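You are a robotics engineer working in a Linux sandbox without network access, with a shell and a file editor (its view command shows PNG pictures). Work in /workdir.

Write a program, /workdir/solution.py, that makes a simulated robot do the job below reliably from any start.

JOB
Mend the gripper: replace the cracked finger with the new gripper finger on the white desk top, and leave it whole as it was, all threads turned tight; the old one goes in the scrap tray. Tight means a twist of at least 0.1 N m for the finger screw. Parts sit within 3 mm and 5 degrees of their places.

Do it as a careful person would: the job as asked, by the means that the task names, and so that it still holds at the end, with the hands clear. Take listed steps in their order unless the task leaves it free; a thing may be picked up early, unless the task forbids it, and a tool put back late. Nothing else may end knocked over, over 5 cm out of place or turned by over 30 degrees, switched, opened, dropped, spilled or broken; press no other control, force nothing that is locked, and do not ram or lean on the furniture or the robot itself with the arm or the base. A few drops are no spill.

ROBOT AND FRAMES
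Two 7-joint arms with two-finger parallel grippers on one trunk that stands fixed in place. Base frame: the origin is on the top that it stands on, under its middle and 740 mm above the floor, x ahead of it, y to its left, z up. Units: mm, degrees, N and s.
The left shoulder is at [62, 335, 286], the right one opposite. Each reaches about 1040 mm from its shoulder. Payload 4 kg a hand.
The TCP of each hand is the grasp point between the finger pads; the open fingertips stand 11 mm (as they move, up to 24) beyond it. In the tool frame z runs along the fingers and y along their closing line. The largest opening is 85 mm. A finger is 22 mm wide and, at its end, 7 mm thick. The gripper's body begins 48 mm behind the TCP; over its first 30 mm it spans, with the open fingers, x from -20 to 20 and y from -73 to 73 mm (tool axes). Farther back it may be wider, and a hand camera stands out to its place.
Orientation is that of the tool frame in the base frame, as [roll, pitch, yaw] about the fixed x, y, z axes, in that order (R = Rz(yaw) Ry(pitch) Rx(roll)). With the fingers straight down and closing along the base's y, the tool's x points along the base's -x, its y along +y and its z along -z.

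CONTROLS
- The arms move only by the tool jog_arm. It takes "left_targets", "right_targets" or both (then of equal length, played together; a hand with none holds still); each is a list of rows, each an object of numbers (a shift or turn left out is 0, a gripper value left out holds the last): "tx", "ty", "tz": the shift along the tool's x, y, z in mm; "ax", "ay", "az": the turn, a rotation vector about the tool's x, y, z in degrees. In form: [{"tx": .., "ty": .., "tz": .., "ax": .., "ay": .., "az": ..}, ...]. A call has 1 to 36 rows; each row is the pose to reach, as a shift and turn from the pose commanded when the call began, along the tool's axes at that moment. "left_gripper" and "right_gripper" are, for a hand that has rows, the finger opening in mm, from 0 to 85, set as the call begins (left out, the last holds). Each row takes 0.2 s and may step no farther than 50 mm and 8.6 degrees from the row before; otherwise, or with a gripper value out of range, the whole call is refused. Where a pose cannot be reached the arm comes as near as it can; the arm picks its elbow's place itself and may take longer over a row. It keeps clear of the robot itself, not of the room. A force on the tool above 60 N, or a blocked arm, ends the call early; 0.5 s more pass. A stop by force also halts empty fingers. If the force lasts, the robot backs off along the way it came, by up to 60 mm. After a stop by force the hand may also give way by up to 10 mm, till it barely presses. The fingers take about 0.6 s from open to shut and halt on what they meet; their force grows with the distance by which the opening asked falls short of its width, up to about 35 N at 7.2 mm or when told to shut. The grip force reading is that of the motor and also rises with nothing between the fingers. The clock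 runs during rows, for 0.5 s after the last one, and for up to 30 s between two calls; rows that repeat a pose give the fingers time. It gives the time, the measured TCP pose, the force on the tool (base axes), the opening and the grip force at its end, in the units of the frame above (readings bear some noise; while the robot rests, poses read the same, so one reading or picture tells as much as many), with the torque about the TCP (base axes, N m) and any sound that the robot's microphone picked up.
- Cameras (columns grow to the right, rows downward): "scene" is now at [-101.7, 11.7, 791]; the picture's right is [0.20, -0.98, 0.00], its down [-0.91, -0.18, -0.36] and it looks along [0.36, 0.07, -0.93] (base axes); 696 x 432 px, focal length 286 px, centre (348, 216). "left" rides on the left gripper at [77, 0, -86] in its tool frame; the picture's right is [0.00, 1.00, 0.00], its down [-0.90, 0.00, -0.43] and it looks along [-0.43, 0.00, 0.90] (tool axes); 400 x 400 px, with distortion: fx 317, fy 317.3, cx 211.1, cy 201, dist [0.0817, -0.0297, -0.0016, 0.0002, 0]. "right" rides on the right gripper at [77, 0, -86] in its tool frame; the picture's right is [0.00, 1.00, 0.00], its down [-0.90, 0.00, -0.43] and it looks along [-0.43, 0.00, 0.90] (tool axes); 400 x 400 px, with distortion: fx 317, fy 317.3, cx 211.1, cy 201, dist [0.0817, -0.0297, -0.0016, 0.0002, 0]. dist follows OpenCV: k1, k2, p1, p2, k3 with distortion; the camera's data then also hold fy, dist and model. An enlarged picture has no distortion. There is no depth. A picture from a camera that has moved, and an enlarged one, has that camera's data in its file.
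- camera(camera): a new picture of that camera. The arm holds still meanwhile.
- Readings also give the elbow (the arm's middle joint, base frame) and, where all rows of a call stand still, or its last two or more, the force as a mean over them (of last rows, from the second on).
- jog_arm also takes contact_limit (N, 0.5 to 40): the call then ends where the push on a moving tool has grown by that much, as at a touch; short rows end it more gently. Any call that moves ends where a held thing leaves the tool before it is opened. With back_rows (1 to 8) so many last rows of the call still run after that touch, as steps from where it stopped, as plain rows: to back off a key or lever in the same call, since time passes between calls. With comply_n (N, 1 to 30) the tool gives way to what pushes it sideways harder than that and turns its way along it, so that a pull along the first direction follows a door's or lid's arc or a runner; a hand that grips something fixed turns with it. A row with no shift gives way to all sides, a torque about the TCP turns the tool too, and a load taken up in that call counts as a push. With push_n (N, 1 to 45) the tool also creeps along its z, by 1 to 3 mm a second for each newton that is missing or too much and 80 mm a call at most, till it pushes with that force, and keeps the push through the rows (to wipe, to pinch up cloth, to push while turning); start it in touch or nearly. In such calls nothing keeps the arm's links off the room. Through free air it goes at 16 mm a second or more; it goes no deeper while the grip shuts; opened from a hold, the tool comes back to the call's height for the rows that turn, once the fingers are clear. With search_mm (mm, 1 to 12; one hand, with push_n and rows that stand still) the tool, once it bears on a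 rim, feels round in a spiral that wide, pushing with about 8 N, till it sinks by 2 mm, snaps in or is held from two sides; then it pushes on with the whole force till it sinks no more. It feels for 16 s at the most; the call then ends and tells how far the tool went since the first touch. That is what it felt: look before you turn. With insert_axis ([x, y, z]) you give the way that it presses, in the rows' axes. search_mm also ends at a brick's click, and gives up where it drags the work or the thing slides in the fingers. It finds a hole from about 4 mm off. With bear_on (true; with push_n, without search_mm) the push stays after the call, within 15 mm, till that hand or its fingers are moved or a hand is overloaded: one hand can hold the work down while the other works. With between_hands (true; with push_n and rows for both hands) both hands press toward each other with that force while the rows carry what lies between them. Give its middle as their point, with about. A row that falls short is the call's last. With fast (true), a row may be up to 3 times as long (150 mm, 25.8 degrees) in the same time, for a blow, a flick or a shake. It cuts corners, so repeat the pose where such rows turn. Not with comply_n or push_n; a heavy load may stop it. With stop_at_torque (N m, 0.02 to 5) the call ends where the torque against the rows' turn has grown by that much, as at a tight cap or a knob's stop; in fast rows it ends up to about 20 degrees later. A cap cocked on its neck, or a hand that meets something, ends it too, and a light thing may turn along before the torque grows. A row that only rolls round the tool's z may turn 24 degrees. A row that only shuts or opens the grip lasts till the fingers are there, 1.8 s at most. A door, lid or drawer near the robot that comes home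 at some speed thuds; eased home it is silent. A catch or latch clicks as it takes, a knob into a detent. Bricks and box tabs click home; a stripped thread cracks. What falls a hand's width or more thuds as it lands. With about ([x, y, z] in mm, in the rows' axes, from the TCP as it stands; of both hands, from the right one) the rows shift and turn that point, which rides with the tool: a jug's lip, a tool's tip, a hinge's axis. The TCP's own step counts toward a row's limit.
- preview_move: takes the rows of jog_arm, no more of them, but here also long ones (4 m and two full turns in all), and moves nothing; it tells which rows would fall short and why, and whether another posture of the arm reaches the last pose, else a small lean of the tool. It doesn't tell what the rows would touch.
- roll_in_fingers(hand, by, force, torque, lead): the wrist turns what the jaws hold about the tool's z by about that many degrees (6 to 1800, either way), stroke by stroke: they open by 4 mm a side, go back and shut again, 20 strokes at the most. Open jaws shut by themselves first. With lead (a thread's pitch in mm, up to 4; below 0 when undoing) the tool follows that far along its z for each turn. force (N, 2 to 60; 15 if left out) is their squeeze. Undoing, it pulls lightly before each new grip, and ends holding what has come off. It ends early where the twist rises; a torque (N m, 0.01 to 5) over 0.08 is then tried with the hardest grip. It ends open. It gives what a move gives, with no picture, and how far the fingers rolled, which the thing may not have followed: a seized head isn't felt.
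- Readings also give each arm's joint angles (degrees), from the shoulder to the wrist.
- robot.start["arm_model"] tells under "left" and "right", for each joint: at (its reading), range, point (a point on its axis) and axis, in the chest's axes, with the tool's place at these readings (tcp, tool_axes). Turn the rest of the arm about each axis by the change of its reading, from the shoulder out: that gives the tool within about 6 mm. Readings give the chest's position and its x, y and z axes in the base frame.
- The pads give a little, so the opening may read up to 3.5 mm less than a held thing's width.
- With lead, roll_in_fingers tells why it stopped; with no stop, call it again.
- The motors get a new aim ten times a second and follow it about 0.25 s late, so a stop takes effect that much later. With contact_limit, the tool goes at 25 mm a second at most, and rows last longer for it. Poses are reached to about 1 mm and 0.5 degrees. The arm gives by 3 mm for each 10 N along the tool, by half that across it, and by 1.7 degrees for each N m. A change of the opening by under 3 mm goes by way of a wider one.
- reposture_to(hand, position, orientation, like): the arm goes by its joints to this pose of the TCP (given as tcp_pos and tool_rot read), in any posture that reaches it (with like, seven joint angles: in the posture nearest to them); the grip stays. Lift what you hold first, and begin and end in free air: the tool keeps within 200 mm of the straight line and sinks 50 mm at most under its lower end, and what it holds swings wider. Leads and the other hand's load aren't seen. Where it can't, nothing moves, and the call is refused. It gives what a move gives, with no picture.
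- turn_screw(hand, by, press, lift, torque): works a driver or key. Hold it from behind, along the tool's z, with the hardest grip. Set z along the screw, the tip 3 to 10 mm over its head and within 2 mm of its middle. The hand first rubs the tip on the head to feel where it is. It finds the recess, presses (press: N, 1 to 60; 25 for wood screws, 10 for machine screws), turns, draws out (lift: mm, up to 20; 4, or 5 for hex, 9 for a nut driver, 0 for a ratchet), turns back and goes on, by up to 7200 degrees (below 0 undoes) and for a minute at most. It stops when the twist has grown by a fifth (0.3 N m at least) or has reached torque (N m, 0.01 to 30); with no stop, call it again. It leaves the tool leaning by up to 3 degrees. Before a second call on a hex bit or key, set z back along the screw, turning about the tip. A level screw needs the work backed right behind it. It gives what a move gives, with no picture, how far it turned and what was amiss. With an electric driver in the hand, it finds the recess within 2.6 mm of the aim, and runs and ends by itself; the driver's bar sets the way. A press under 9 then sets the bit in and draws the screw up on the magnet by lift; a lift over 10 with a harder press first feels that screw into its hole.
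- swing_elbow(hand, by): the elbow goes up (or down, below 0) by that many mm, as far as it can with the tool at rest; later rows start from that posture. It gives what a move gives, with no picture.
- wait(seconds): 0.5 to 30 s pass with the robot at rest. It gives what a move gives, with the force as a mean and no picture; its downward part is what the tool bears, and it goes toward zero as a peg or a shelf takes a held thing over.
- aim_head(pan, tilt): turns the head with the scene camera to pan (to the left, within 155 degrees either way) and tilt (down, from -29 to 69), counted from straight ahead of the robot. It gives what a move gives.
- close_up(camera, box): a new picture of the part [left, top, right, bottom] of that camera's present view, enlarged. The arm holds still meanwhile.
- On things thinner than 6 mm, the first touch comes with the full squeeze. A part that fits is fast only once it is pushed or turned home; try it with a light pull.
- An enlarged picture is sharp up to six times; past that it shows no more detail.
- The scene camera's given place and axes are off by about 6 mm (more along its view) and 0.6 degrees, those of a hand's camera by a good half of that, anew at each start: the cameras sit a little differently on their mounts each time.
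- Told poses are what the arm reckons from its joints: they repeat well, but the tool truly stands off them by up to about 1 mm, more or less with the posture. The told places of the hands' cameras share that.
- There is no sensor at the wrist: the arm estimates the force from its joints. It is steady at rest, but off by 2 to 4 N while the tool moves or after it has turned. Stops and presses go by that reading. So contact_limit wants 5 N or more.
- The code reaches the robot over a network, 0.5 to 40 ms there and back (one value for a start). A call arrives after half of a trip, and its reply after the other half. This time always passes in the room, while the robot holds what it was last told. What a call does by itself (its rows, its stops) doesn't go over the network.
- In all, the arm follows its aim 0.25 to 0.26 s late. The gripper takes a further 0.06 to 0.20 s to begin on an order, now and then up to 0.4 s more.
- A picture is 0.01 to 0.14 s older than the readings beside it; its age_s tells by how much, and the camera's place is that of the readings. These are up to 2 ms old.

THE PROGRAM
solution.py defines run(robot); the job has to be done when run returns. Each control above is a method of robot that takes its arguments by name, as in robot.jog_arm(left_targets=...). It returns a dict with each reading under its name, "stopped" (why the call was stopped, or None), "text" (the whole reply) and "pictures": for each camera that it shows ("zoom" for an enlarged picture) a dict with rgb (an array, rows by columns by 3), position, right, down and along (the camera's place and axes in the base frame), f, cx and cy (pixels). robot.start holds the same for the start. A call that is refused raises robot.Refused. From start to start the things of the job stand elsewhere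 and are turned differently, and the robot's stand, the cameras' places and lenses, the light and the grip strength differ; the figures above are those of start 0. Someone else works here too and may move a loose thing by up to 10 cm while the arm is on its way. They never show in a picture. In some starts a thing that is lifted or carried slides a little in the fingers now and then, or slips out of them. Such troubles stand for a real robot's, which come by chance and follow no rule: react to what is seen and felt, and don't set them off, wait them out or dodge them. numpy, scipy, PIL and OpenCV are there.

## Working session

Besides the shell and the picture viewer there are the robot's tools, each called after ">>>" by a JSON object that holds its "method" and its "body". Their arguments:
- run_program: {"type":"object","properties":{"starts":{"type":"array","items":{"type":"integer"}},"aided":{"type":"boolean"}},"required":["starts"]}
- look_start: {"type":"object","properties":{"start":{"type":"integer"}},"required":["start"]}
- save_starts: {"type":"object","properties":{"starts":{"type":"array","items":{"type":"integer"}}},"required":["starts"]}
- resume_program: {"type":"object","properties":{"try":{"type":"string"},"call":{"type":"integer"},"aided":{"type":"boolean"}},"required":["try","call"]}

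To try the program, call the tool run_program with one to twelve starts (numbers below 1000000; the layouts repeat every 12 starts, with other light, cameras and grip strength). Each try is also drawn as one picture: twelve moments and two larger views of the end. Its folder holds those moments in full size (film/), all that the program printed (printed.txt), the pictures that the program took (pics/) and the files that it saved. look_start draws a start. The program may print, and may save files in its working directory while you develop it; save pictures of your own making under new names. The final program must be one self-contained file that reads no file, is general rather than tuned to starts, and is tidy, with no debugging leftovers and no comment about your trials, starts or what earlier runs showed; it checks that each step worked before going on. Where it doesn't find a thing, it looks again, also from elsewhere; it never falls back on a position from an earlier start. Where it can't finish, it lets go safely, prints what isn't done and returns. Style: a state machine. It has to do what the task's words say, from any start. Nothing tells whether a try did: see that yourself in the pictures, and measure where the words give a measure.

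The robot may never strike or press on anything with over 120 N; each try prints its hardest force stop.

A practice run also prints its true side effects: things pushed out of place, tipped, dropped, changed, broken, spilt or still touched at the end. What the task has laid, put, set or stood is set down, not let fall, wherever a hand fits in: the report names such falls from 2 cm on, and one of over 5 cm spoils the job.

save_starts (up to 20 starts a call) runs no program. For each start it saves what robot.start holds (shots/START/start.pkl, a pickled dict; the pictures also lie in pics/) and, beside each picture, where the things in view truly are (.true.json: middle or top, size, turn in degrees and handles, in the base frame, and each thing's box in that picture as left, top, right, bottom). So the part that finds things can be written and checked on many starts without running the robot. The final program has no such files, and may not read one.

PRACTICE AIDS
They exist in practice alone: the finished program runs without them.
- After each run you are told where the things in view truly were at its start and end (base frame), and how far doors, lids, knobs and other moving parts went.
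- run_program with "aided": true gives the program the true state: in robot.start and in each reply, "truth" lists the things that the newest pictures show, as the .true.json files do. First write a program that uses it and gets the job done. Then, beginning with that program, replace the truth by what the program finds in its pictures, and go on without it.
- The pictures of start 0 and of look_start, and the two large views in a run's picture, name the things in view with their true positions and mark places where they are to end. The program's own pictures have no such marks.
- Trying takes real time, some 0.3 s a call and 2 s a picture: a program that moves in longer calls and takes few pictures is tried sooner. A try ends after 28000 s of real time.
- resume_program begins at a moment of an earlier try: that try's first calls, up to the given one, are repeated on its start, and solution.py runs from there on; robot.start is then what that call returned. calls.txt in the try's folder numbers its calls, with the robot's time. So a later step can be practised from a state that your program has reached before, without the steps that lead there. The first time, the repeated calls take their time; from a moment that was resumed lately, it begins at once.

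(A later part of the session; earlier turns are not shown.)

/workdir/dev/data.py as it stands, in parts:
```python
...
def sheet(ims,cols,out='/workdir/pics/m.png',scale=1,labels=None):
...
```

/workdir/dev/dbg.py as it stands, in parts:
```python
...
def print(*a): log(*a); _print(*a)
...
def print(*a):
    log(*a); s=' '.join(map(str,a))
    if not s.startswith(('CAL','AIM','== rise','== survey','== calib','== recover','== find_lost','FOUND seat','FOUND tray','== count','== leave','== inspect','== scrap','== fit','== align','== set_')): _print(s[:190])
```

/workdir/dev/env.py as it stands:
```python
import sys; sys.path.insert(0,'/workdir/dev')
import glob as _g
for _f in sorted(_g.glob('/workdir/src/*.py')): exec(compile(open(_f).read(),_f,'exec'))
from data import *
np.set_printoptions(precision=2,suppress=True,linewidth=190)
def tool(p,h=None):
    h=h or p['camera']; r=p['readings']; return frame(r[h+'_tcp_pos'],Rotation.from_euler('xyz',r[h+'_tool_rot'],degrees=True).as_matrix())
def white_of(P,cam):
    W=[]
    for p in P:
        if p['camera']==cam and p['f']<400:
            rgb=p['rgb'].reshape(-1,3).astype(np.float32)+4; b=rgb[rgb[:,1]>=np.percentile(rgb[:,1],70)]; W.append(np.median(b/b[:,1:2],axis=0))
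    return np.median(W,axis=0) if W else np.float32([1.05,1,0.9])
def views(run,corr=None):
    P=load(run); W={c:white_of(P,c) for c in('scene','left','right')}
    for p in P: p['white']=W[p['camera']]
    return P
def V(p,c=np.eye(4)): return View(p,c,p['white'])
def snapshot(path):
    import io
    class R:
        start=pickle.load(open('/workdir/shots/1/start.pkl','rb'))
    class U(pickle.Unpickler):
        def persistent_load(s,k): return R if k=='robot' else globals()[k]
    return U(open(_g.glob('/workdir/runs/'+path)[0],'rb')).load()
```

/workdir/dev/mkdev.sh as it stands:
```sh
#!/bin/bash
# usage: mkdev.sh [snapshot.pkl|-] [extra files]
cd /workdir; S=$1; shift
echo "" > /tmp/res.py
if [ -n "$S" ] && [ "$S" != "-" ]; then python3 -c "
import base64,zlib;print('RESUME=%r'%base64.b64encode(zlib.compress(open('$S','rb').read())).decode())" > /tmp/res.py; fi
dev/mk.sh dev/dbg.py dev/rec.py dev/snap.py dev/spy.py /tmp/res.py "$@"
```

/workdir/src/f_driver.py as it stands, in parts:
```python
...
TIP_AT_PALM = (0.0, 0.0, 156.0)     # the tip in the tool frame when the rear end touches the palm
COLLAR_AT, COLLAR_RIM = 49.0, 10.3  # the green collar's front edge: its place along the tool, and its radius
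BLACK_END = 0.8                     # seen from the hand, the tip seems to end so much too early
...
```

```bash
cd /workdir; cat dev/data.py; cat > /tmp/c.py <<'E'
exec(open('/workdir/dev/env.py').read())
ims=[]
for r in ('054_start75','054_start79','054_start80'):
    P=views(r)
    Q=[p for p in P if p['tag']=='undo_screws']
    print([(p['camera'],round(p['f'])) for p in Q])
    ims+=[Q[-2]['rgb'],Q[-3]['rgb']]
sheet(ims,3) if True else None
E
python3 /tmp/c.py
```

```text
import pickle,glob,cv2,numpy as np
LAYOUTS=[((110,69,90),(174,-121,86),(191,181,179),(248,50,54),(44,-176,39)),
((190,-69,-90),(44,112,-66),(209,-229,-33),(91,-64,-70),(213,232,-92)),
((190,-269,-90),(116,-109,-176),(189,-438,-2),(82,-191,-54),(246,14,-85)),
((190,-269,-90),(309,-158,-145),(110,-446,-23),(76,-143,-81),(211,25,62)),
((190,-169,-90),(113,12,-32),(261,-330,-7),(13,-127,-108),(238,148,-106)),
((190,-69,-90),(79,186,-1),(239,-158,26),(69,-147,-59),(242,201,-80)),
((190,-169,-90),(126,57,-124),(226,-271,-25),(19,-166,-121),(253,94,113)),
((140,-119,-90),(83,78,-1),(91,-221,4),(12,-115,-110),(208,186,-101)),
((410,169,90),(530,-202,33),(408,358,-173),(564,54,64),(370,-132,91)),
((190,-69,-90),(98,194,15),(210,-186,-13),(91,98,-104),(243,173,-105)),
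((110,69,90),(193,-88,64),(233,220,-148),(266,-21,93),(41,-184,-178)),
((110,69,90),(222,-95,-131),(226,225,161),(244,67,103),(53,-170,95))]   # cracked, new, driver, holder, tray
def load(run):
    out=[]
    with open(f'/workdir/runs/{run}/rec.pkl','rb') as f:
        while True:
            try: p=pickle.load(f)
            except EOFError: break
            p['rgb']=np.ascontiguousarray(cv2.imdecode(np.frombuffer(p.pop('png'),np.uint8),1)[...,::-1]); p['run']=run; p['layout']=int(run.split('start')[1])%12; out.append(p)
    return out
def runs(pat='03[56]_*'): return sorted((r.split('/')[-2] for r in glob.glob(f'/workdir/runs/{pat}/rec.pkl')),key=lambda r:(int(r.split('start')[1])%12,r))
def sheet(ims,cols,out='/workdir/pics/m.png',scale=1,labels=None):
    ims=[np.ascontiguousarray(i) if i.ndim==3 else np.dstack([i]*3) for i in ims]
    if scale!=1: ims=[cv2.resize(i,None,fx=scale,fy=scale,interpolation=cv2.INTER_AREA if scale<1 else cv2.INTER_CUBIC) for i in ims]
    h=max(i.shape[0] for i in ims); w=max(i.shape[1] for i in ims); W=np.zeros((h*((len(ims)+cols-1)//cols),w*cols,3),np.uint8)
    for k,i in enumerate(ims):
        i=i.copy()
        if labels: cv2.putText(i,str(labels[k]),(2,12),0,.4,(0,255,255))
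        W[k//cols*h:k//cols*h+i.shape[0],k%cols*w:k%cols*w+i.shape[1]]=i
    cv2.imwrite(out,W[...,::-1])
[('left', 1796), ('left', 1796), ('left', 1018), ('left', 1895)]
[('right', 1867), ('right', 1867), ('right', 1059), ('right', 1914)]
[('left', 1827), ('left', 1827), ('left', 1035), ('left', 1914)]
```

View /workdir/pics/m.png

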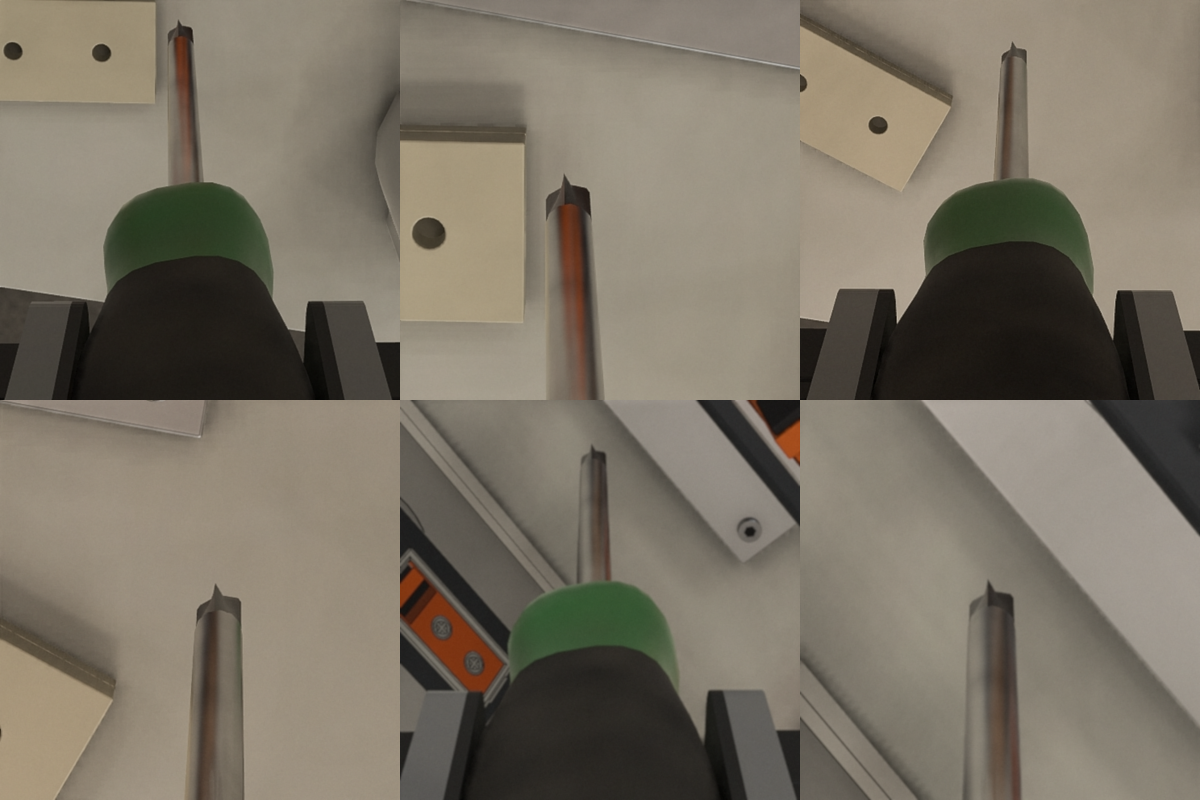

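```bash
cd /workdir; sed -i 's/COLLAR_AT, COLLAR_RIM = 49.0, 10.3/COLLAR_AT, COLLAR_RIM = 49.0, 12.0/' src/f_driver.py; dev/mkdev.sh -
```

```text
(no output)
```

>>> {"method": "run_program", "body": {"starts": [75,78,79,80,81,82], "aided": true}}

```text
start 75: the program ran to its end; ended at 1117 s after 565 calls; force stops 0; side effects: none; picture: runs/055_start75/film.png
truly, at the start (base frame, mm): gripper finger middle [309.0, -158.0, 35.0], turned -145.0 degrees; gripper finger middle [190.0, -171.0, 109.0], turned 90.0 degrees; cracked finger middle [190.0, -269.0, 109.0], turned -90.0 degrees; scrap tray top [211.0, 25.0, 4.0], turned 62.0 degrees; leaflet middle [512.0, -175.0, 133.0], turned -81.0 degrees; safety goggles middle [530.0, -660.0, 37.0], turned -105.0 degrees; leaflet middle [841.0, -220.0, 133.0], turned 90.0 degrees; cross screwdriver middle [110.0, -446.0, 15.0], turned -23.0 degrees; scrap tray middle [211.0, 25.0, 14.0], turned 62.0 degrees; tape measure middle [760.0, 240.0, 33.0], turned 115.0 degrees
truly, at the end (base frame, mm): gripper finger middle [190.0, -269.0, 109.0], turned -90.0 degrees; gripper finger middle [190.0, -171.0, 109.0], turned 90.0 degrees; finger screw middle [190.0, -151.0, 77.0], turned -90.0 degrees; finger screw middle [190.0, -267.0, 77.0], turned -155.0 degrees; finger screw middle [190.0, -289.0, 77.0], turned -164.0 degrees; cracked finger middle [211.0, 24.0, 39.0], turned -30.0 degrees; scrap tray top [211.0, 25.0, 4.0], turned 62.0 degrees
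   REFUSED reposture_to reposture_to was refused: it found no way there; nothing moved
   REFUSED reposture_to reposture_to was refused: it found no way there; nothing moved
   REFUSED reposture_to reposture_to was refused: it found no way there; nothing moved
   REFUSED reposture_to reposture_to was refused: it found no way there; nothing moved
== pick_driver call 42 t 89 cpu 10
GOT screwdriver right DRIVER_GRASPS[44] op 28.1 at [  14.7 -403.1   17.7] yaw -24.0 tilt 3 stopover False
== pass_driver call 53 t 110 cpu 12
== undo_screws call 65 t 135 cpu 13
TIP [  0.96  -2.72 156.18] collar -0.47 op 28.9 azimuth 10 ok True pads [-1.1 -0.   0. ]
== take_old_finger call 217 t 484 cpu 15
GOT old finger right UPRIGHT_GRASPS[4] op 21.8 at [ 190.3 -268.6   74. ] yaw -90.5 tilt 0 stopover False
== take_new_finger call 241 t 527 cpu 18
GOT new finger right UPRIGHT_GRASPS[5] op 21.8 at [ 308.9 -157.5    0. ] yaw -146.8 tilt 0 stopover False
== pass_driver_back call 259 t 558 cpu 19
== lay_driver call 271 t 585 cpu 21
== take_screw call 285 t 614 cpu 21
== take_screw call 309 t 646 cpu 23
== pick_driver call 333 t 678 cpu 25
GOT screwdriver right DRIVER_GRASPS[60] op 27.4 at [  15.7 -397.2   17.7] yaw -26.7 tilt 3 stopover False
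== pass_driver call 344 t 692 cpu 26
== tighten_screws call 355 t 718 cpu 27
TIP [  4.36  -0.39 156.35] collar 0.07 op 29.2 azimuth 10 ok True pads [-1.9 -0.   0.1]
== check_screws call 501 t 1031 cpu 28
TIP [  6.35  -0.58 155.98] collar 0.77 op 28.9 azimuth 10 ok True pads [-1.8 -0.   0.2]
== pass_driver_back call 532 t 1069 cpu 29
== lay_driver call 544 t 1094 cpu 30
The gripper is mended.
end call 561 t 1116.9

start 78: the program ran to its end; ended at 1028 s after 565 calls; force stops 0; side effects: none; picture: runs/055_start78/film.png
truly, at the start (base frame, mm): gripper finger middle [126.0, 57.0, 35.0], turned -124.0 degrees; gripper finger middle [190.0, -71.0, 109.0], turned 90.0 degrees; cracked finger middle [190.0, -169.0, 109.0], turned -90.0 degrees; scrap tray top [253.0, 94.0, 4.0], turned 113.0 degrees; leaflet middle [499.0, -184.0, 133.0], turned -101.0 degrees; safety goggles middle [530.0, -560.0, 37.0], turned -105.0 degrees; cross screwdriver middle [226.0, -271.0, 15.0], turned -25.0 degrees; scrap tray middle [253.0, 94.0, 14.0], turned 113.0 degrees
truly, at the end (base frame, mm): gripper finger middle [190.0, -169.0, 109.0], turned -90.0 degrees; gripper finger middle [190.0, -71.0, 109.0], turned 90.0 degrees; cracked finger middle [252.0, 93.0, 39.0], turned -30.0 degrees; scrap tray top [253.0, 93.0, 4.0], turned 113.0 degrees
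== pick_driver call 37 t 85 cpu 13
GOT screwdriver left DRIVER_GRASPS[0] op 27.2 at [ 132.  -226.6   17.7] yaw -26.3 tilt 3 stopover False
== pass_driver call 49 t 107 cpu 15
== undo_screws call 59 t 130 cpu 16
TIP [  2.49  -0.32 155.79] collar 0.15 op 28.7 azimuth -9 ok True pads [-0.9 -0.   0. ]
undo_screws: the screwdriver has shifted in the jaws
== undo_screws call 118 t 213 cpu 18
TIP [ -0.94   0.44 155.61] collar -1.40 op 28.7 azimuth -9 ok True pads [-1.6  0.   0. ]
== take_old_finger call 254 t 507 cpu 19
GOT old finger left UPRIGHT_GRASPS[0] op 21.9 at [ 189.8 -170.    74. ] yaw -90.3 tilt 0 stopover False
== take_new_finger call 277 t 540 cpu 22
GOT new finger left UPRIGHT_GRASPS[0] op 21.9 at [126.2  56.    0. ] yaw -124.2 tilt 0 stopover False
== take_screw call 307 t 575 cpu 25
== take_screw call 330 t 603 cpu 27
== tighten_screws call 355 t 635 cpu 29
TIP [ -2.3    0.17 155.62] collar -2.44 op 28.7 azimuth -9 ok True pads [-2.5  0.   0. ]
== check_screws call 506 t 951 cpu 31
TIP [ -3.15   0.24 155.48] collar -2.51 op 28.7 azimuth -9 ok True pads [-2.2  0.   0. ]
== pass_driver_back call 537 t 985 cpu 31
== lay_driver call 547 t 1004 cpu 32
The gripper is mended.
end call 565 t 1027.5

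start 79: the program ran to its end; ended at 1314 s after 680 calls; force stops 0; side effects: none; picture: runs/055_start79/film.png
truly, at the start (base frame, mm): gripper finger middle [83.0, 78.0, 35.0], turned -1.0 degrees; gripper finger middle [140.0, -21.0, 109.0], turned 90.0 degrees; cracked finger middle [140.0, -119.0, 109.0], turned -90.0 degrees; scrap tray top [208.0, 186.0, 4.0], turned -101.0 degrees; leaflet middle [442.0, -60.0, 133.0], turned -80.0 degrees; scrap tray middle [208.0, 186.0, 14.0], turned -101.0 degrees; safety goggles middle [480.0, -510.0, 37.0], turned -105.0 degrees; leaflet middle [791.0, -70.0, 133.0], turned 90.0 degrees; cross screwdriver middle [91.0, -221.0, 15.0], turned 4.0 degrees; tape measure middle [710.0, 390.0, 33.0], turned 115.0 degrees
truly, at the end (base frame, mm): gripper finger middle [140.0, -119.0, 109.0], turned -90.0 degrees; gripper finger middle [140.0, -21.0, 109.0], turned 90.0 degrees; finger screw middle [140.0, -23.0, 77.0], turned -90.0 degrees; finger screw middle [140.0, -117.0, 77.0], turned -170.0 degrees; finger screw middle [140.0, -139.0, 77.0], turned 102.0 degrees; cracked finger middle [206.0, 187.0, 39.0], turned -30.0 degrees; scrap tray top [208.0, 186.0, 4.0], turned -101.0 degrees
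6 azimuth 10 ok True pads [0.7 0.  0. ]
TIP [  2.69   1.95 156.57] collar 0.91 op 28.7 azimuth 10 ok True pads [0.1 0.  0. ]
== take_old_finger call 222 t 482 cpu 17
GOT old finger left UPRIGHT_GRASPS[2] op 21.9 at [ 141.  -119.3   74. ] yaw -90.1 tilt 0 stopover False
== take_new_finger call 246 t 514 cpu 19
GOT new finger left FALLEN_GRASPS[16] op 13.6 at [83.2 78.   0. ] yaw -2.3 tilt 0 stopover [268.5 -48.5   0. ] yaw -45.0 tilt 0
== stop_over call 256 t 539 cpu 27
stop_over: the new finger has slipped out of the fingers
== take_new_finger call 268 t 560 cpu 30
GOT new finger left FALLEN_GRASPS[2] op 24.0 at [282.7  97.8  32. ] yaw 113.9 tilt 90 stopover [320.  301.5  32. ] yaw 90.0 tilt 90
== stop_over call 278 t 581 cpu 33
== take_new_finger call 285 t 593 cpu 33
GOT new finger left FALLEN_GRASPS[1] op 24.0 at [320.8 304.3  32. ] yaw 90.0 tilt 90 stopover [268.5 -11.5   0. ] yaw 45.0 tilt 0
== stop_over call 297 t 614 cpu 38
== take_new_finger call 305 t 629 cpu 39
GOT new finger left UPRIGHT_GRASPS[0] op 21.9 at [268.3 -14.    0. ] yaw 44.7 tilt 0 stopover False
fit_new_finger: the new finger has slipped out of the fingers
== pass_driver_back call 323 t 660 cpu 43
== lay_driver call 332 t 683 cpu 44
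== take_new_finger call 342 t 704 cpu 44
GOT new finger left FALLEN_GRASPS[24] op 14.5 at [278.1 -82.6  12. ] yaw -40.9 tilt 90 stopover [286.7 -23.7  12. ] yaw -135.0 tilt 90
== stop_over call 354 t 722 cpu 48
== take_new_finger call 361 t 734 cpu 48
GOT new finger right FALLEN_GRASPS[22] op 14.5 at [288.7 -24.3  12. ] yaw -132.4 tilt 90 stopover [ 272. -160.    0.] yaw 0.0 tilt 0
== stop_over call 372 t 757 cpu 53
   REFUSED reposture_to reposture_to was refused: it found no way there; nothing moved
== take_new_finger call 381 t 775 cpu 54
GOT new finger left UPRIGHT_GRASPS[0] op 21.9 at [ 273.4 -160.     0. ] yaw 1.5 tilt 0 stopover False
== take_screw call 404 t 811 cpu 56
== take_screw call 428 t 844 cpu 58
== pick_driver call 453 t 877 cpu 60
GOT screwdriver left DRIVER_GRASPS[22] op 26.4 at [ -16.6 -228.5   17.7] yaw 3.6 tilt 3 stopover False
== pass_driver call 464 t 891 cpu 61
== tighten_screws call 474 t 918 cpu 62
TIP [  0.38   0.95 156.2 ] collar 0.12 op 28.7 azimuth 10 ok True pads [0. 0. 0.]
== check_screws call 620 t 1227 cpu 63
TIP [ -0.27   0.2  155.5 ] collar -0.37 op 28.7 azimuth 10 ok True pads [-0.4  0.   0. ]
== pass_driver_back call 653 t 1264 cpu 64
== lay_driver call 663 t 1287 cpu 64
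The gripper is mended.
end call 679 t 1313.8

start 80: the program ran to its end; ended at 979 s after 506 calls; force stops 0; side effects: none; picture: runs/055_start80/film.png
truly, at the start (base frame, mm): gripper finger middle [530.0, -202.0, 35.0], turned 33.0 degrees; gripper finger middle [410.0, 71.0, 109.0], turned -90.0 degrees; finger screw middle [410.0, 73.0, 77.0], turned 90.0 degrees; finger screw middle [410.0, 51.0, 77.0], turned 90.0 degrees; finger screw middle [410.0, 167.0, 77.0], turned 90.0 degrees; finger screw middle [410.0, 189.0, 77.0], turned 90.0 degrees; cracked finger middle [410.0, 169.0, 109.0], turned 90.0 degrees; scrap tray top [370.0, -132.0, 4.0], turned 91.0 degrees; scrap tray middle [370.0, -132.0, 14.0], turned 91.0 degrees; leaflet middle [189.0, 39.0, 133.0], turned 87.0 degrees; screw holder middle [564.0, 54.0, 7.0], turned 64.0 degrees; cross screwdriver middle [408.0, 358.0, 15.0], turned -173.0 degrees
truly, at the end (base frame, mm): gripper finger middle [410.0, 169.0, 109.0], turned 90.0 degrees; gripper finger middle [410.0, 71.0, 109.0], turned -90.0 degrees; finger screw middle [410.0, 73.0, 77.0], turned 90.0 degrees; finger screw middle [410.0, 51.0, 77.0], turned 90.0 degrees; finger screw middle [410.0, 167.0, 77.0], turned -38.0 degrees; finger screw middle [410.0, 189.0, 77.0], turned -29.0 degrees; cracked finger middle [370.0, -132.0, 39.0], turned 30.0 degrees; scrap tray top [371.0, -132.0, 4.0], turned 91.0 degrees; safety goggles middle [70.0, 560.0, 37.0], turned 75.0 degrees
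== pick_driver call 37 t 81 cpu 9
GOT screwdriver right DRIVER_GRASPS[22] op 26.4 at [511.5 371.   17.7] yaw -173.2 tilt 3 stopover False
== pass_driver call 49 t 97 cpu 11
== undo_screws call 60 t 127 cpu 12
TIP [  0.01  -0.94 155.8 ] collar -0.24 op 28.9 azimuth 50 ok True pads [-0.4 -0.   0. ]
== take_old_finger call 213 t 469 cpu 14
GOT old finger right UPRIGHT_GRASPS[0] op 22.0 at [410.3 168.6  74. ] yaw 90.0 tilt 0 stopover False
== take_new_finger call 236 t 506 cpu 17
GOT new finger right UPRIGHT_GRASPS[0] op 22.0 at [ 530.  -202.4    0. ] yaw 33.1 tilt 0 stopover False
== take_screw call 255 t 529 cpu 19
== take_screw call 279 t 561 cpu 21
== tighten_screws call 303 t 590 cpu 24
TIP [ -0.53  -0.18 155.4 ] collar -0.62 op 28.9 azimuth 50 ok True pads [-0.7 -0.   0. ]
== check_screws call 448 t 893 cpu 25
TIP [  0.42  -0.08 155.1 ] collar 0.07 op 28.9 azimuth 50 ok True pads [-0.1 -0.   0. ]
== pass_driver_back call 479 t 928 cpu 26
== lay_driver call 489 t 946 cpu 26
The gripper is mended.
end call 506 t 978.5

start 81: the program ran to its end; ended at 1001 s after 530 calls; force stops 0; side effects: none; picture: runs/055_start81/film.png
truly, at the start (base frame, mm): gripper finger middle [98.0, 194.0, 35.0], turned 15.0 degrees; gripper finger middle [190.0, 29.0, 109.0], turned 90.0 degrees; cracked finger middle [190.0, -69.0, 109.0], turned -90.0 degrees; scrap tray top [243.0, 173.0, 4.0], turned -105.0 degrees; leaflet middle [460.0, -114.0, 133.0], turned -98.0 degrees; tape measure middle [760.0, 440.0, 33.0], turned 115.0 degrees; cross screwdriver middle [210.0, -186.0, 15.0], turned -13.0 degrees
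truly, at the end (base frame, mm): gripper finger middle [190.0, -69.0, 109.0], turned -90.0 degrees; gripper finger middle [190.0, 29.0, 109.0], turned 90.0 degrees; finger screw middle [190.0, -67.0, 77.0], turned -43.0 degrees; finger screw middle [190.0, -89.0, 77.0], turned 179.0 degrees; cracked finger middle [239.0, 172.0, 39.0], turned -31.0 degrees; scrap tray top [243.0, 173.0, 4.0], turned -105.0 degrees; leaflet middle [460.0, -114.0, 133.0], turned -98.0 degrees; safety goggles middle [530.0, -460.0, 37.0], turned -105.0 degrees
== pick_driver call 39 t 90 cpu 11
GOT screwdriver right DRIVER_GRASPS[40] op 27.2 at [ 109.5 -161.3   17.7] yaw -14.2 tilt 3 stopover False
== pass_driver call 50 t 110 cpu 14
== undo_screws call 60 t 131 cpu 15
TIP [ -0.28   1.72 155.59] collar 0.29 op 28.8 azimuth -90 ok True pads [0.6 0.  0. ]
== take_old_finger call 215 t 471 cpu 17
GOT old finger right UPRIGHT_GRASPS[1] op 22.1 at [189.5 -69.3  74. ] yaw -90.1 tilt 0 stopover False
== take_new_finger call 239 t 508 cpu 20
GOT new finger right UPRIGHT_GRASPS[5] op 22.1 at [ 98.5 192.9   0. ] yaw 13.9 tilt 0 stopover False
== take_screw call 260 t 537 cpu 22
== take_screw call 283 t 563 cpu 24
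== tighten_screws call 306 t 592 cpu 26
TIP [ -0.12   0.04 155.54] collar 2.46 op 29.1 azimuth -90 ok True pads [3.6 0.  0. ]
tighten_screws: the screwdriver does not find the recess
== tighten_screws call 365 t 704 cpu 27
TIP [  5.15   0.34 155.48] collar 4.77 op 29.1 azimuth -90 ok True pads [4.6 0.  0. ]
== check_screws call 474 t 929 cpu 28
TIP [  3.63   0.32 155.31] collar 3.99 op 29.1 azimuth -90 ok True pads [4.2 0.  0. ]
== pass_driver_back call 505 t 966 cpu 29
== lay_driver call 514 t 982 cpu 29
The gripper is mended.
end call 530 t 1000.6

start 82: the program ran to its end; ended at 1046 s after 516 calls; force stops 0; side effects: none; picture: runs/055_start82/film.png
truly, at the start (base frame, mm): gripper finger middle [193.0, -88.0, 35.0], turned 63.0 degrees; gripper finger middle [110.0, -29.0, 109.0], turned -90.0 degrees; cracked finger middle [110.0, 69.0, 109.0], turned 90.0 degrees; scrap tray top [41.0, -184.0, 4.0], turned -178.0 degrees; screw holder middle [266.0, -21.0, 7.0], turned 93.0 degrees; cross screwdriver middle [233.0, 220.0, 15.0], turned -148.0 degrees
truly, at the end (base frame, mm): gripper finger middle [110.0, 69.0, 109.0], turned 90.0 degrees; gripper finger middle [110.0, -29.0, 109.0], turned -90.0 degrees; finger screw middle [110.0, -27.0, 77.0], turned 90.0 degrees; finger screw middle [110.0, -49.0, 77.0], turned 90.0 degrees; cracked finger middle [41.0, -184.0, 39.0], turned 179.0 degrees; scrap tray top [41.0, -184.0, 4.0], turned -178.0 degrees; cross screwdriver middle [235.0, 221.0, 15.0], turned -148.0 degrees
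== pick_driver call 37 t 90 cpu 10
GOT screwdriver left DRIVER_GRASPS[12] op 26.5 at [321.4 274.5  17.7] yaw -148.7 tilt 3 stopover False
== pass_driver call 48 t 112 cpu 12
== undo_screws call 58 t 134 cpu 13
TIP [  2.58   1.37 155.38] collar 1.78 op 28.8 azimuth 90 ok True pads [1.4 0.  0. ]
== take_old_finger call 215 t 483 cpu 15
GOT old finger left UPRIGHT_GRASPS[1] op 22.0 at [109.3  68.9  74. ] yaw 90.0 tilt 0 stopover False
== take_new_finger call 240 t 521 cpu 18
GOT new finger left UPRIGHT_GRASPS[5] op 22.0 at [191.9 -87.5   0. ] yaw 64.5 tilt 0 stopover False
== take_screw call 260 t 552 cpu 20
== take_screw call 285 t 606 cpu 22
== tighten_screws call 312 t 654 cpu 24
TIP [  4.08   1.06 155.37] collar 3.04 op 28.8 azimuth 90 ok True pads [2.6 0.  0. ]
== check_screws call 458 t 961 cpu 25
TIP [  4.55   0.74 155.46] collar 3.57 op 28.8 azimuth 90 ok True pads [3.1 0.  0. ]
== pass_driver_back call 489 t 1000 cpu 26
== lay_driver call 500 t 1023 cpu 26
The gripper is mended.
end call 516 t 1045.5
```

```bash
cd /workdir; cp -r src dev/src_055; grep -n "" runs/055_start79/log.txt | sed -n '/take_new_finger call 246/,/take_new_finger call 268/p' | cut -c1-210 | head -50
```

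```text
386:== take_new_finger call 246 t 514 cpu 19
387:  247 repos t 529.8 l [58.7, 41.1, 190.7] [179.8, -14.9, 89.5] F [-0.9, 6.1, -1.3] op 40.0 0.0 q [43, 35, -70, 110, 28, 74, 144] like [42, 33, -71, 112, 26, 74, 146]  
388:  248 jog_a t 530.7 l [58.6, 41.1, 190.6] [179.8, -14.9, 89.0] F [-1.4, 6.0, -1.1] op 24.8 0.0 q [43, 35, -70, 110, 28, 74, 145]   
389:  249 close_up left t None
390:CAND new finger [(0.97, '[83.4 78.4  0. ] yaw -1.3 tilt 0')]
391:  250 jog_a t 532.3 l [57.9, 55.0, 133.1] [179.8, -15.0, 88.9] F [-1.8, 6.2, 0.2] op 24.8 0.1 q [47, 40, -66, 118, 34, 65, 140]   
392:  251 close_up left t None
393:CAND new finger [(0.96, '[83.2 78.   0. ] yaw -2.3 tilt 0')]
394:  252 jog_a t 533.4 l [58.3, 65.1, 95.6] [-179.8, -15.1, 87.8] F [-3.2, 5.8, -1.7] op 24.8 0.0 q [49, 43, -62, 122, 39, 59, 136]   
395:  253 jog_a t 535.7 l [57.9, 73.0, 65.3] [-179.7, -15.0, 87.8] F [1.5, -0.5, 2.3] op 24.8 0.1 q [51, 46, -58, 125, 44, 54, 133]   
396:  254 jog_a t 536.6 l [58.8, 73.1, 65.5] [-179.8, -15.0, 87.8] F [2.0, -0.2, 2.6] op 13.6 26.3 q [51, 46, -58, 125, 44, 54, 133]   
397:GOT new finger left FALLEN_GRASPS[16] op 13.6 at [83.2 78.   0. ] yaw -2.3 tilt 0 stopover [268.5 -48.5   0. ] yaw -45.0 tilt 0
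398:  255 jog_a t 537.5 l [58.1, 73.4, 81.5] [-179.7, -15.0, 87.8] F [1.1, -0.5, -0.1] op 13.6 27.2 q [50, 44, -61, 124, 41, 56, 134]   
399:  256 jog_a t 538.6 l [58.4, 73.5, 145.9] [-179.7, -14.9, 87.8] F [0.7, 0.6, 0.2] op 13.6 27.2 q [43, 37, -68, 120, 32, 65, 142]   
400:== stop_over call 256 t 539 cpu 27
401:  257 repos t 545.2 l [189.6, 94.9, 224.0] [173.6, 19.4, -114.2] F [1.9, -5.3, -0.7] op 12.1 26.9 q [44, 18, -33, 110, 16, 76, 28] like [45, 16, -32, 110, 15, 76, 29]  
402:  258 repos t 550.6 l [227.4, 3.1, 214.8] [178.3, -5.7, 2.7] F [4.0, -6.7, 1.1] op 0.0 22.0 q [72, 12, 6, 112, 4, 52, -71] like [88, 24, 22, 95, 5, 68, -115] STOP stopped (left hand): the held thing left th
403:stop_over: the new finger has slipped out of the fingers
404:== recover call 258 t 551 cpu 27
405:  259 jog_a t 551.7 l [227.4, 3.1, 214.8] [178.3, -5.7, 2.7] F [3.8, -6.4, 1.7] op 20.1 0.0 q [72, 12, 6, 112, 4, 52, -71]   
406:  260 jog_a t 552.4 r [224.9, -424.9, 330.2] [180.0, 0.1, -30.0] F [-0.4, -0.8, -0.6] op 28.7 27.4 q [-29, -16, 1, 116, 0, 81, 0]   
407:  261 jog_a t 553.5 r [224.7, -424.6, 380.2] [180.0, 0.1, -29.9] F [0.0, -1.2, -1.4] op 28.7 26.9 q [-29, -17, 1, 107, 0, 90, 0]   
408:== find_lost call 261 t 554 cpu 27
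409:  262 repos t 555.9 r [300.4, -329.3, 240.1] [180.0, -0.3, -0.2] F [-0.9, -2.1, -0.8] op 28.7 26.9 q [-2, -5, -2, 124, 0, 60, 0] like [0, -5, 0, 124, 0, 60, 0]  
410:  263 repos t 560.4 l [377.5, 290.8, 430.3] [179.9, 0.1, -7.0] F [3.7, -7.3, 1.1] op 20.1 0.1 q [16, 1, 10, 83, 0, 96, 1] like [7, 1, 0, 83, 0, 96, 0]  
411:  264 close_up scene t None
412:  265 close_up scene t None
413:  266 close_up scene t None
414:  267 close_up scene t None
415:  268 close_up scene t None
416:CAND new finger [(0.94, '[275.5  96.9  32. ] yaw 113.5 tilt 90')]
417:== take_new_finger call 268 t 560 cpu 30
```

View /workdir/runs/055_start79/film.png

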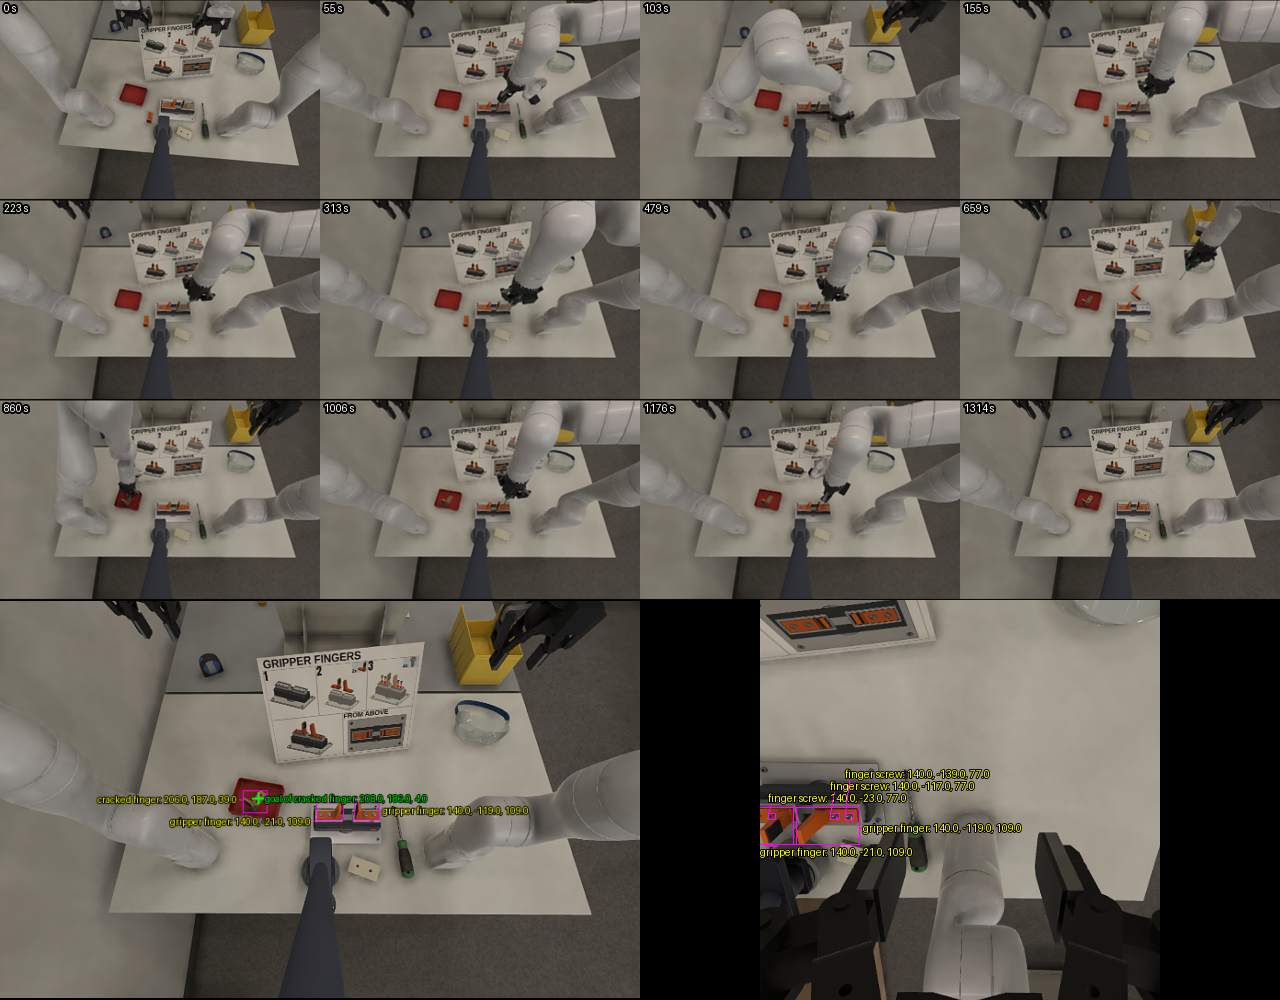

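```bash
cd /workdir; cat dev/mk.sh; cat src/*.py > /tmp/all.py; python3 -m pyflakes /tmp/all.py 2>&1 | head; python3 - <<'E'
import ast,re,collections
s=open('/tmp/all.py').read(); t=ast.parse(s)
names=collections.Counter(re.findall(r'[A-Za-z_]\w*',s))
defs=set()
for n in ast.walk(t):
    if isinstance(n,(ast.FunctionDef,ast.ClassDef)): defs.add(n.name)
    if isinstance(n,ast.Name) and isinstance(n.ctx,ast.Store): defs.add(n.id)
    if isinstance(n,ast.Attribute) and isinstance(n.ctx,ast.Store): defs.add(n.attr)
    if isinstance(n,ast.arg): defs.add(n.arg)
print([d for d in defs if names[d]==1])
L=s.split('\n'); print(collections.Counter(min(len(l)//10*10,140) for l in L if len(l)>=110))
for i,l in enumerate(L):
    if len(l)>120: print(i,len(l),l.strip()[:60])
E
head -c 1500 runs/055_start78/calls.txt; grep -c . runs/055_start78/calls.txt; tail -n 12 runs/055_start78/calls.txt | cut -c1-200; ls runs/055_start78 | head -20
```

```text
#!/bin/bash
# usage: mk.sh extra files... ; builds solution.py from all of src + given files
cd /workdir; cat src/*.py "$@" > solution.py; python3 -m py_compile solution.py
python3.13: No module named pyflakes
[]
Counter({110: 81, 120: 46, 130: 8})
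265 122 around = point + np.array([turn(z=angle)[:3, 0] * reach for 
367 125 return self.room.clearance(centres[:8], radii[:8], np.vstack
560 129 effort += ((pose[0, 3] - self.room.middle[0]) / 90) ** 2 + p
637 129 return [(pixels, middle) for pixels, middle in blobs if smal
641 124 pieces = within([np.c_[where[::-1]] for where in ndimage.val
752 124 self.pictured = np.outer((rows > 0) & (rows < view.light.sha
767 126 return (np.array([moments["m10"], moments["m01"]]) / max(mom
773 123 fit = minimize(misfit, guess, method="Nelder-Mead", options=
808 126 if abs(sight[2]) < 0.4 or sight[2] > 0 <= cv2.pointPolygonTe
815 127 return [match(view, blob, FINGER, rests, height, PAD, lacks_
830 121 found = [each for each in find_fingers(view, colour, POCKET_
838 123 return [match(view, blob, TRAY, [turn()], 0.0) for blob in v
870 125 fit = mean(handle, behind, np.arange(-15, 16, 2)).mean(1) - 
887 122 greens = {view: [pixels for pixels, _ in view.blobs(view.mas
908 128 if norm(ends[0] - ends[1]) < 12 and 0 < ends[0, 2] < 260 and
933 125 edges = np.max([ndimage.gaussian_gradient_magnitude(np.log(v
977 138 inside, around = (view.sample(view.excess, [place + turn(z=a
1051 128 return joined(either_way(shift(x=along) @ turn(x=roll) @ tur
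1086 122 DRIVER_GRASPS = joined([driver_grasps(NECK, NECK_WIDTH), dri
1092 124 np.vstack([balls_along((-22, 0, 4), (22, 0, 4), 3, 14), ball
1096 131 np.vstack([balls_along((14, 0, 0), (96, 0, 0), 5, 17), balls
1100 132 "tray": [((68, 0, 14), (2, 55, 14)), ((-68, 0, 14), (2, 55, 
1151 131 return option(hand, [raised(at, 80), at, at @ shift(z=-LOOK_
1243 123 found = [(score - 0.07 * any(norm(pose[:3, 3] - miss) < 30 f
1249 122 """Notes the thing's pose if the view shows it clearly; give
1305 126 for azimuth, heights in ((-100, (100, 130)), (-50, (176, 140
1306 123 options = [option(hand, [seat @ downward((9, 0, height), azi
1315 121 hand.go(raised(stops[0].poses[0], 40), np.vstack([hand.plan(
1362 130 if len(spots) < 12 and all(norm(spot - other) > 65 for other
1379 129 prospects += [(part.tipped, lambda place: 40), (lying, lambd
1380 132 for spot, yaw, (rest, prospect) in itertools.product(self.fr
1385 128 yield dearer(cheapest(ways, "the desk"), prospect(place) + d
1407 132 elif distance(planned, self.places[thing]) < 30 or thing == 
1500 129 offset, spin = difference(*(pose @ shift(x=DRIVER_LENGTH / 2
1559 124 rear = option(worker, [at @ shift(z=-90), at], 10 * abs(at[2
1630 123 if gap_to_boxes(behind, self.bench.room.boxes()).min() < 12 
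1690 123 hand.move(self.upright(apply(seat, head + (0, 0, 32)), outwa
1827 126 ("take_screw" if self.left else "take_loose_screw", self.fil
1836 123 for thing, state in (("old finger", "scrap_old_finger"), ("n
2019 126 place = self.bench.seats[hand] @ (SCREW_PLACES[max(BOTH - se
2051 137 return {index: heads[index] - (0, 0, HEAD_RIM) for index in 
2063 126 return [dearer(pick, sequel(pick.hand, pick.detail)) for pic
2082 127 yield option(hand, poses, cost + distance(hand.pose, poses[0
2169 122 for across, along in ((0, 0), (0, 0.9), (0, -0.9), (0.8, 0),
1 0.9 s jog_arm
2 1.9 s jog_arm
3 9.9 s reposture_to
4 17.7 s reposture_to
5 18.8 s aim_head
6 18.8 s close_up
7 18.9 s close_up
8 18.9 s close_up
9 18.9 s close_up
10 19.0 s close_up
11 19.2 s close_up
12 19.2 s close_up
13 27.8 s reposture_to
14 27.8 s close_up
15 29.5 s reposture_to
16 29.5 s close_up
17 33.3 s reposture_to
18 33.3 s close_up
19 37.4 s reposture_to
20 37.4 s close_up
21 52.5 s reposture_to
22 52.6 s close_up
23 56.4 s reposture_to
24 56.4 s close_up
25 63.7 s reposture_to
26 69.0 s reposture_to
27 69.0 s close_up
28 70.5 s reposture_to
29 70.5 s close_up
30 74.1 s reposture_to
31 74.1 s close_up
32 77.7 s reposture_to
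33 77.7 s close_up
34 81.5 s reposture_to
35 81.5 s close_up
36 85.2 s reposture_to
37 85.2 s close_up
38 88.3 s reposture_to
39 93.6 s reposture_to
40 98.4 s reposture_to
41 99.3 s jog_arm
42 99.3 s close_up
43 100.3 s jog_arm
44 100.3 s close_up
45 101.2 s jog_arm
46 103.3 s jog_arm
47 104.4 s jog_arm
48 105.5 s jog_arm
49 106.6 s jog_arm
50 109.4 s reposture_to
51 112.3 s reposture_to
52 113.2 s jog_arm
53 119.7 s reposture_to
54 120.4 s jog_arm
55 124.3 s jog_arm
56 127.5 s jog_arm
57 128.6 s jog_arm
58 129.5 s jog_arm
59 130.4 s jog_arm
60 133.8 s reposture_to
61 137.6 s reposture_to
62 141.3 s reposture_to
63 142.3 s jog_arm
64 142.3 s close_up
65 143.0 s jog_arm
66 143.0 s close_up
67 143.1 s close_up
68 144.0 s jog_arm
69 144.9 s jog_arm
70 147.4 s jog_arm
71 148.1 s jog_arm
72 148.8 s jog_arm
73 149.5 s jog_arm
74 150.4 s jog_arm
75 565
554 1018.4 s jog_arm
555 1019.1 s jog_arm
556 1020.2 s jog_arm
557 1022.0 s jog_arm
558 1022.0 s close_up
559 1023.2 s reposture_to
560 1027.5 s reposture_to
561 1027.5 s close_up
562 1027.6 s close_up
563 1027.6 s close_up
564 1027.6 s close_up
565 1027.6 s close_up
calls.txt
film
film.png
log.txt
pics
printed.txt
rec.pkl
snap_0000_rise.pkl
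snap_0004_survey.pkl
snap_0012_calibrate.pkl
snap_0037_pick_driver.pkl
snap_0049_pass_driver.pkl
snap_0059_undo_screws.pkl
snap_0116_recover.pkl
snap_0118_undo_screws.pkl
snap_0254_take_old_finger.pkl
snap_0267_scrap_old_finger.pkl
snap_0277_take_new_finger.pkl
snap_0287_fit_new_finger.pkl
snap_0295_align_new_finger.pkl
```

```bash
cd /workdir; for f in src/*.py; do awk -v f=$(basename $f) 'length>120{print f":"NR":"$0}' $f; done; which black autopep8 yapf ruff 2>/dev/null
```

```text
b_motion.py:134:        around = point + np.array([turn(z=angle)[:3, 0] * reach for angle in range(0, 360, 30) for reach in (20, 40, 60)])
b_motion.py:236:        return self.room.clearance(centres[:8], radii[:8], np.vstack([MAST_BALLS, self.other.arm.column, self.other.body()]))
b_motion.py:429:                effort += ((pose[0, 3] - self.room.middle[0]) / 90) ** 2 + pose[2, 3] / 50 + 5 * (distance(self.pose, pose) > 10)
c_vision.py:62:            return [(pixels, middle) for pixels, middle in blobs if smallest < len(pixels) * self.pixel_size(middle) ** 2 < most]
c_vision.py:66:        pieces = within([np.c_[where[::-1]] for where in ndimage.value_indices(labels, ignore_value=0).values()], least / 6)
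c_vision.py:177:        self.pictured = np.outer((rows > 0) & (rows < view.light.shape[0]), (columns > 0) & (columns < view.light.shape[1]))
c_vision.py:192:        return (np.array([moments["m10"], moments["m01"]]) / max(moments["m00"], 1e-6) + 0.5) / self.scale - 0.5 + self.corner
c_vision.py:198:    fit = minimize(misfit, guess, method="Nelder-Mead", options={"initial_simplex": simplex, "xatol": 0.15, "fatol": 1e-4})
c_vision.py:233:        if abs(sight[2]) < 0.4 or sight[2] > 0 <= cv2.pointPolygonTest(upright, tuple(view.pixels(apply(pose, hole))), False):
c_vision.py:240:    return [match(view, blob, FINGER, rests, height, PAD, lacks_hole) for blob in view.blobs(mask, height + 18, 500, 4500, 75)]
c_vision.py:255:    found = [each for each in find_fingers(view, colour, POCKET_FLOOR, FINGER_RESTS[:1]) if distance(each[1], seat) < 30]
c_vision.py:263:    return [match(view, blob, TRAY, [turn()], 0.0) for blob in view.blobs(view.mask("red"), 15, 10000, 24000, whole=False)]
c_vision.py:295:        fit = mean(handle, behind, np.arange(-15, 16, 2)).mean(1) - mean(handle, behind, (-21, -19, -17, 17, 19, 21)).mean(1)
c_vision.py:312:    greens = {view: [pixels for pixels, _ in view.blobs(view.mask("green"), 60, 20, 4000, whole=False)] for view in views}
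c_vision.py:333:            if norm(ends[0] - ends[1]) < 12 and 0 < ends[0, 2] < 260 and all(norm(ends[0] - each[:3]) > 12 for each in guesses):
c_vision.py:358:    edges = np.max([ndimage.gaussian_gradient_magnitude(np.log(view.rgb[..., colour]), 0.25 / size) for colour in (0, 1)], 0)
c_vision.py:402:    inside, around = (view.sample(view.excess, [place + turn(z=angle)[:3, 0] * reach for angle in range(0, 360, 10) for reach in reaches])
d_parts.py:29:    return joined(either_way(shift(x=along) @ turn(x=roll) @ turn(y=pitch - DRIVER_DIP), back + abs(roll) / 7 + abs(pitch) / 14,
d_parts.py:64:DRIVER_GRASPS = joined([driver_grasps(NECK, NECK_WIDTH), driver_grasps(22, HANDLE_WIDTH), driver_grasps(52, HANDLE_WIDTH),
d_parts.py:70:                   np.vstack([balls_along((-22, 0, 4), (22, 0, 4), 3, 14), balls_along((-22, 0, 28), (-25, 0, 58), 2, 15)]))
d_parts.py:74:                             np.vstack([balls_along((14, 0, 0), (96, 0, 0), 5, 17), balls_along((120, 0, 0), (200, 0, 0), 5, 5)]))}
d_parts.py:78:         "tray": [((68, 0, 14), (2, 55, 14)), ((-68, 0, 14), (2, 55, 14)), ((0, 53, 14), (70, 2, 14)), ((0, -53, 14), (70, 2, 14))],
e_bench.py:40:    return option(hand, [raised(at, 80), at, at @ shift(z=-LOOK_BACK)], 0.0, grasp, opening=grasp.opening, load=NOTHING, near=near)
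e_bench.py:132:        found = [(score - 0.07 * any(norm(pose[:3, 3] - miss) < 30 for miss in self.misses), pose) for score, pose in found
e_bench.py:138:        """Notes the thing's pose if the view shows it clearly; given the hand that sees it, enlarges what is doubtful."""
e_bench.py:194:        for azimuth, heights in ((-100, (100, 130)), (-50, (176, 140)), (0, (100, 130)), (50, (176, 140)), (100, (100, 130))):
e_bench.py:195:            options = [option(hand, [seat @ downward((9, 0, height), azimuth + aside)], rank + abs(aside) / 15, opening=85)
e_bench.py:204:        hand.go(raised(stops[0].poses[0], 40), np.vstack([hand.plan([raised(stops[0].poses[0], 40)] + stops[0].poses)[1]]
e_bench.py:251:            if len(spots) < 12 and all(norm(spot - other) > 65 for other in spots) and gap_to_boxes(spot, self.room.boxes()) > 42:
e_bench.py:268:            prospects += [(part.tipped, lambda place: 40), (lying, lambda place: 20 + least(self.picks(thing, place, righting)))]
e_bench.py:269:        for spot, yaw, (rest, prospect) in itertools.product(self.free_spots(middle_of(thing, pose)), range(0, 360, 45), prospects):
e_bench.py:274:                yield dearer(cheapest(ways, "the desk"), prospect(place) + distance(pose, place) / 150)._replace(stopover=place)
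e_bench.py:296:            elif distance(planned, self.places[thing]) < 30 or thing == "tray" and norm((planned - self.places[thing])[:3, 3]) < 25:
f_driver.py:45:        offset, spin = difference(*(pose @ shift(x=DRIVER_LENGTH / 2) for pose in (self.home, self.bench.places["screwdriver"])))
f_driver.py:104:                    rear = option(worker, [at @ shift(z=-90), at], 10 * abs(at[2, 0]), opening=behind.opening, load=NOTHING)
f_driver.py:175:            if gap_to_boxes(behind, self.bench.room.boxes()).min() < 12 or hand.plan([hand.aim, spot])[0] > hover.cost + 4:
f_driver.py:235:        hand.move(self.upright(apply(seat, head + (0, 0, 32)), outward + np.clip(wrap(self.azimuth - outward), -100, 100)))
g_job.py:55:                ("take_screw" if self.left else "take_loose_screw", self.filled == BOTH, "put both screws in the new finger"),
g_job.py:64:        for thing, state in (("old finger", "scrap_old_finger"), ("new finger", "fit_new_finger"), ("screw", "set_screw")):
g_job.py:247:        place = self.bench.seats[hand] @ (SCREW_PLACES[max(BOTH - self.filled, default=1)] if thing == "screw" else np.eye(4))
g_job.py:279:        return {index: heads[index] - (0, 0, HEAD_RIM) for index in BOTH if clearness[index] > CLEAR and shows_steel(view, heads[index])}
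g_job.py:291:            return [dearer(pick, sequel(pick.hand, pick.detail)) for pick in picks if pick.hand in bench.seats or not mounted]
g_job.py:310:                yield option(hand, poses, cost + distance(hand.pose, poses[0]) / 200, place, load=NOTHING, near=["old finger"])
g_job.py:397:        for across, along in ((0, 0), (0, 0.9), (0, -0.9), (0.8, 0), (-0.8, 0), (0, 1.8), (0, -1.8), (0, 2.7), (0, -2.7)):
```

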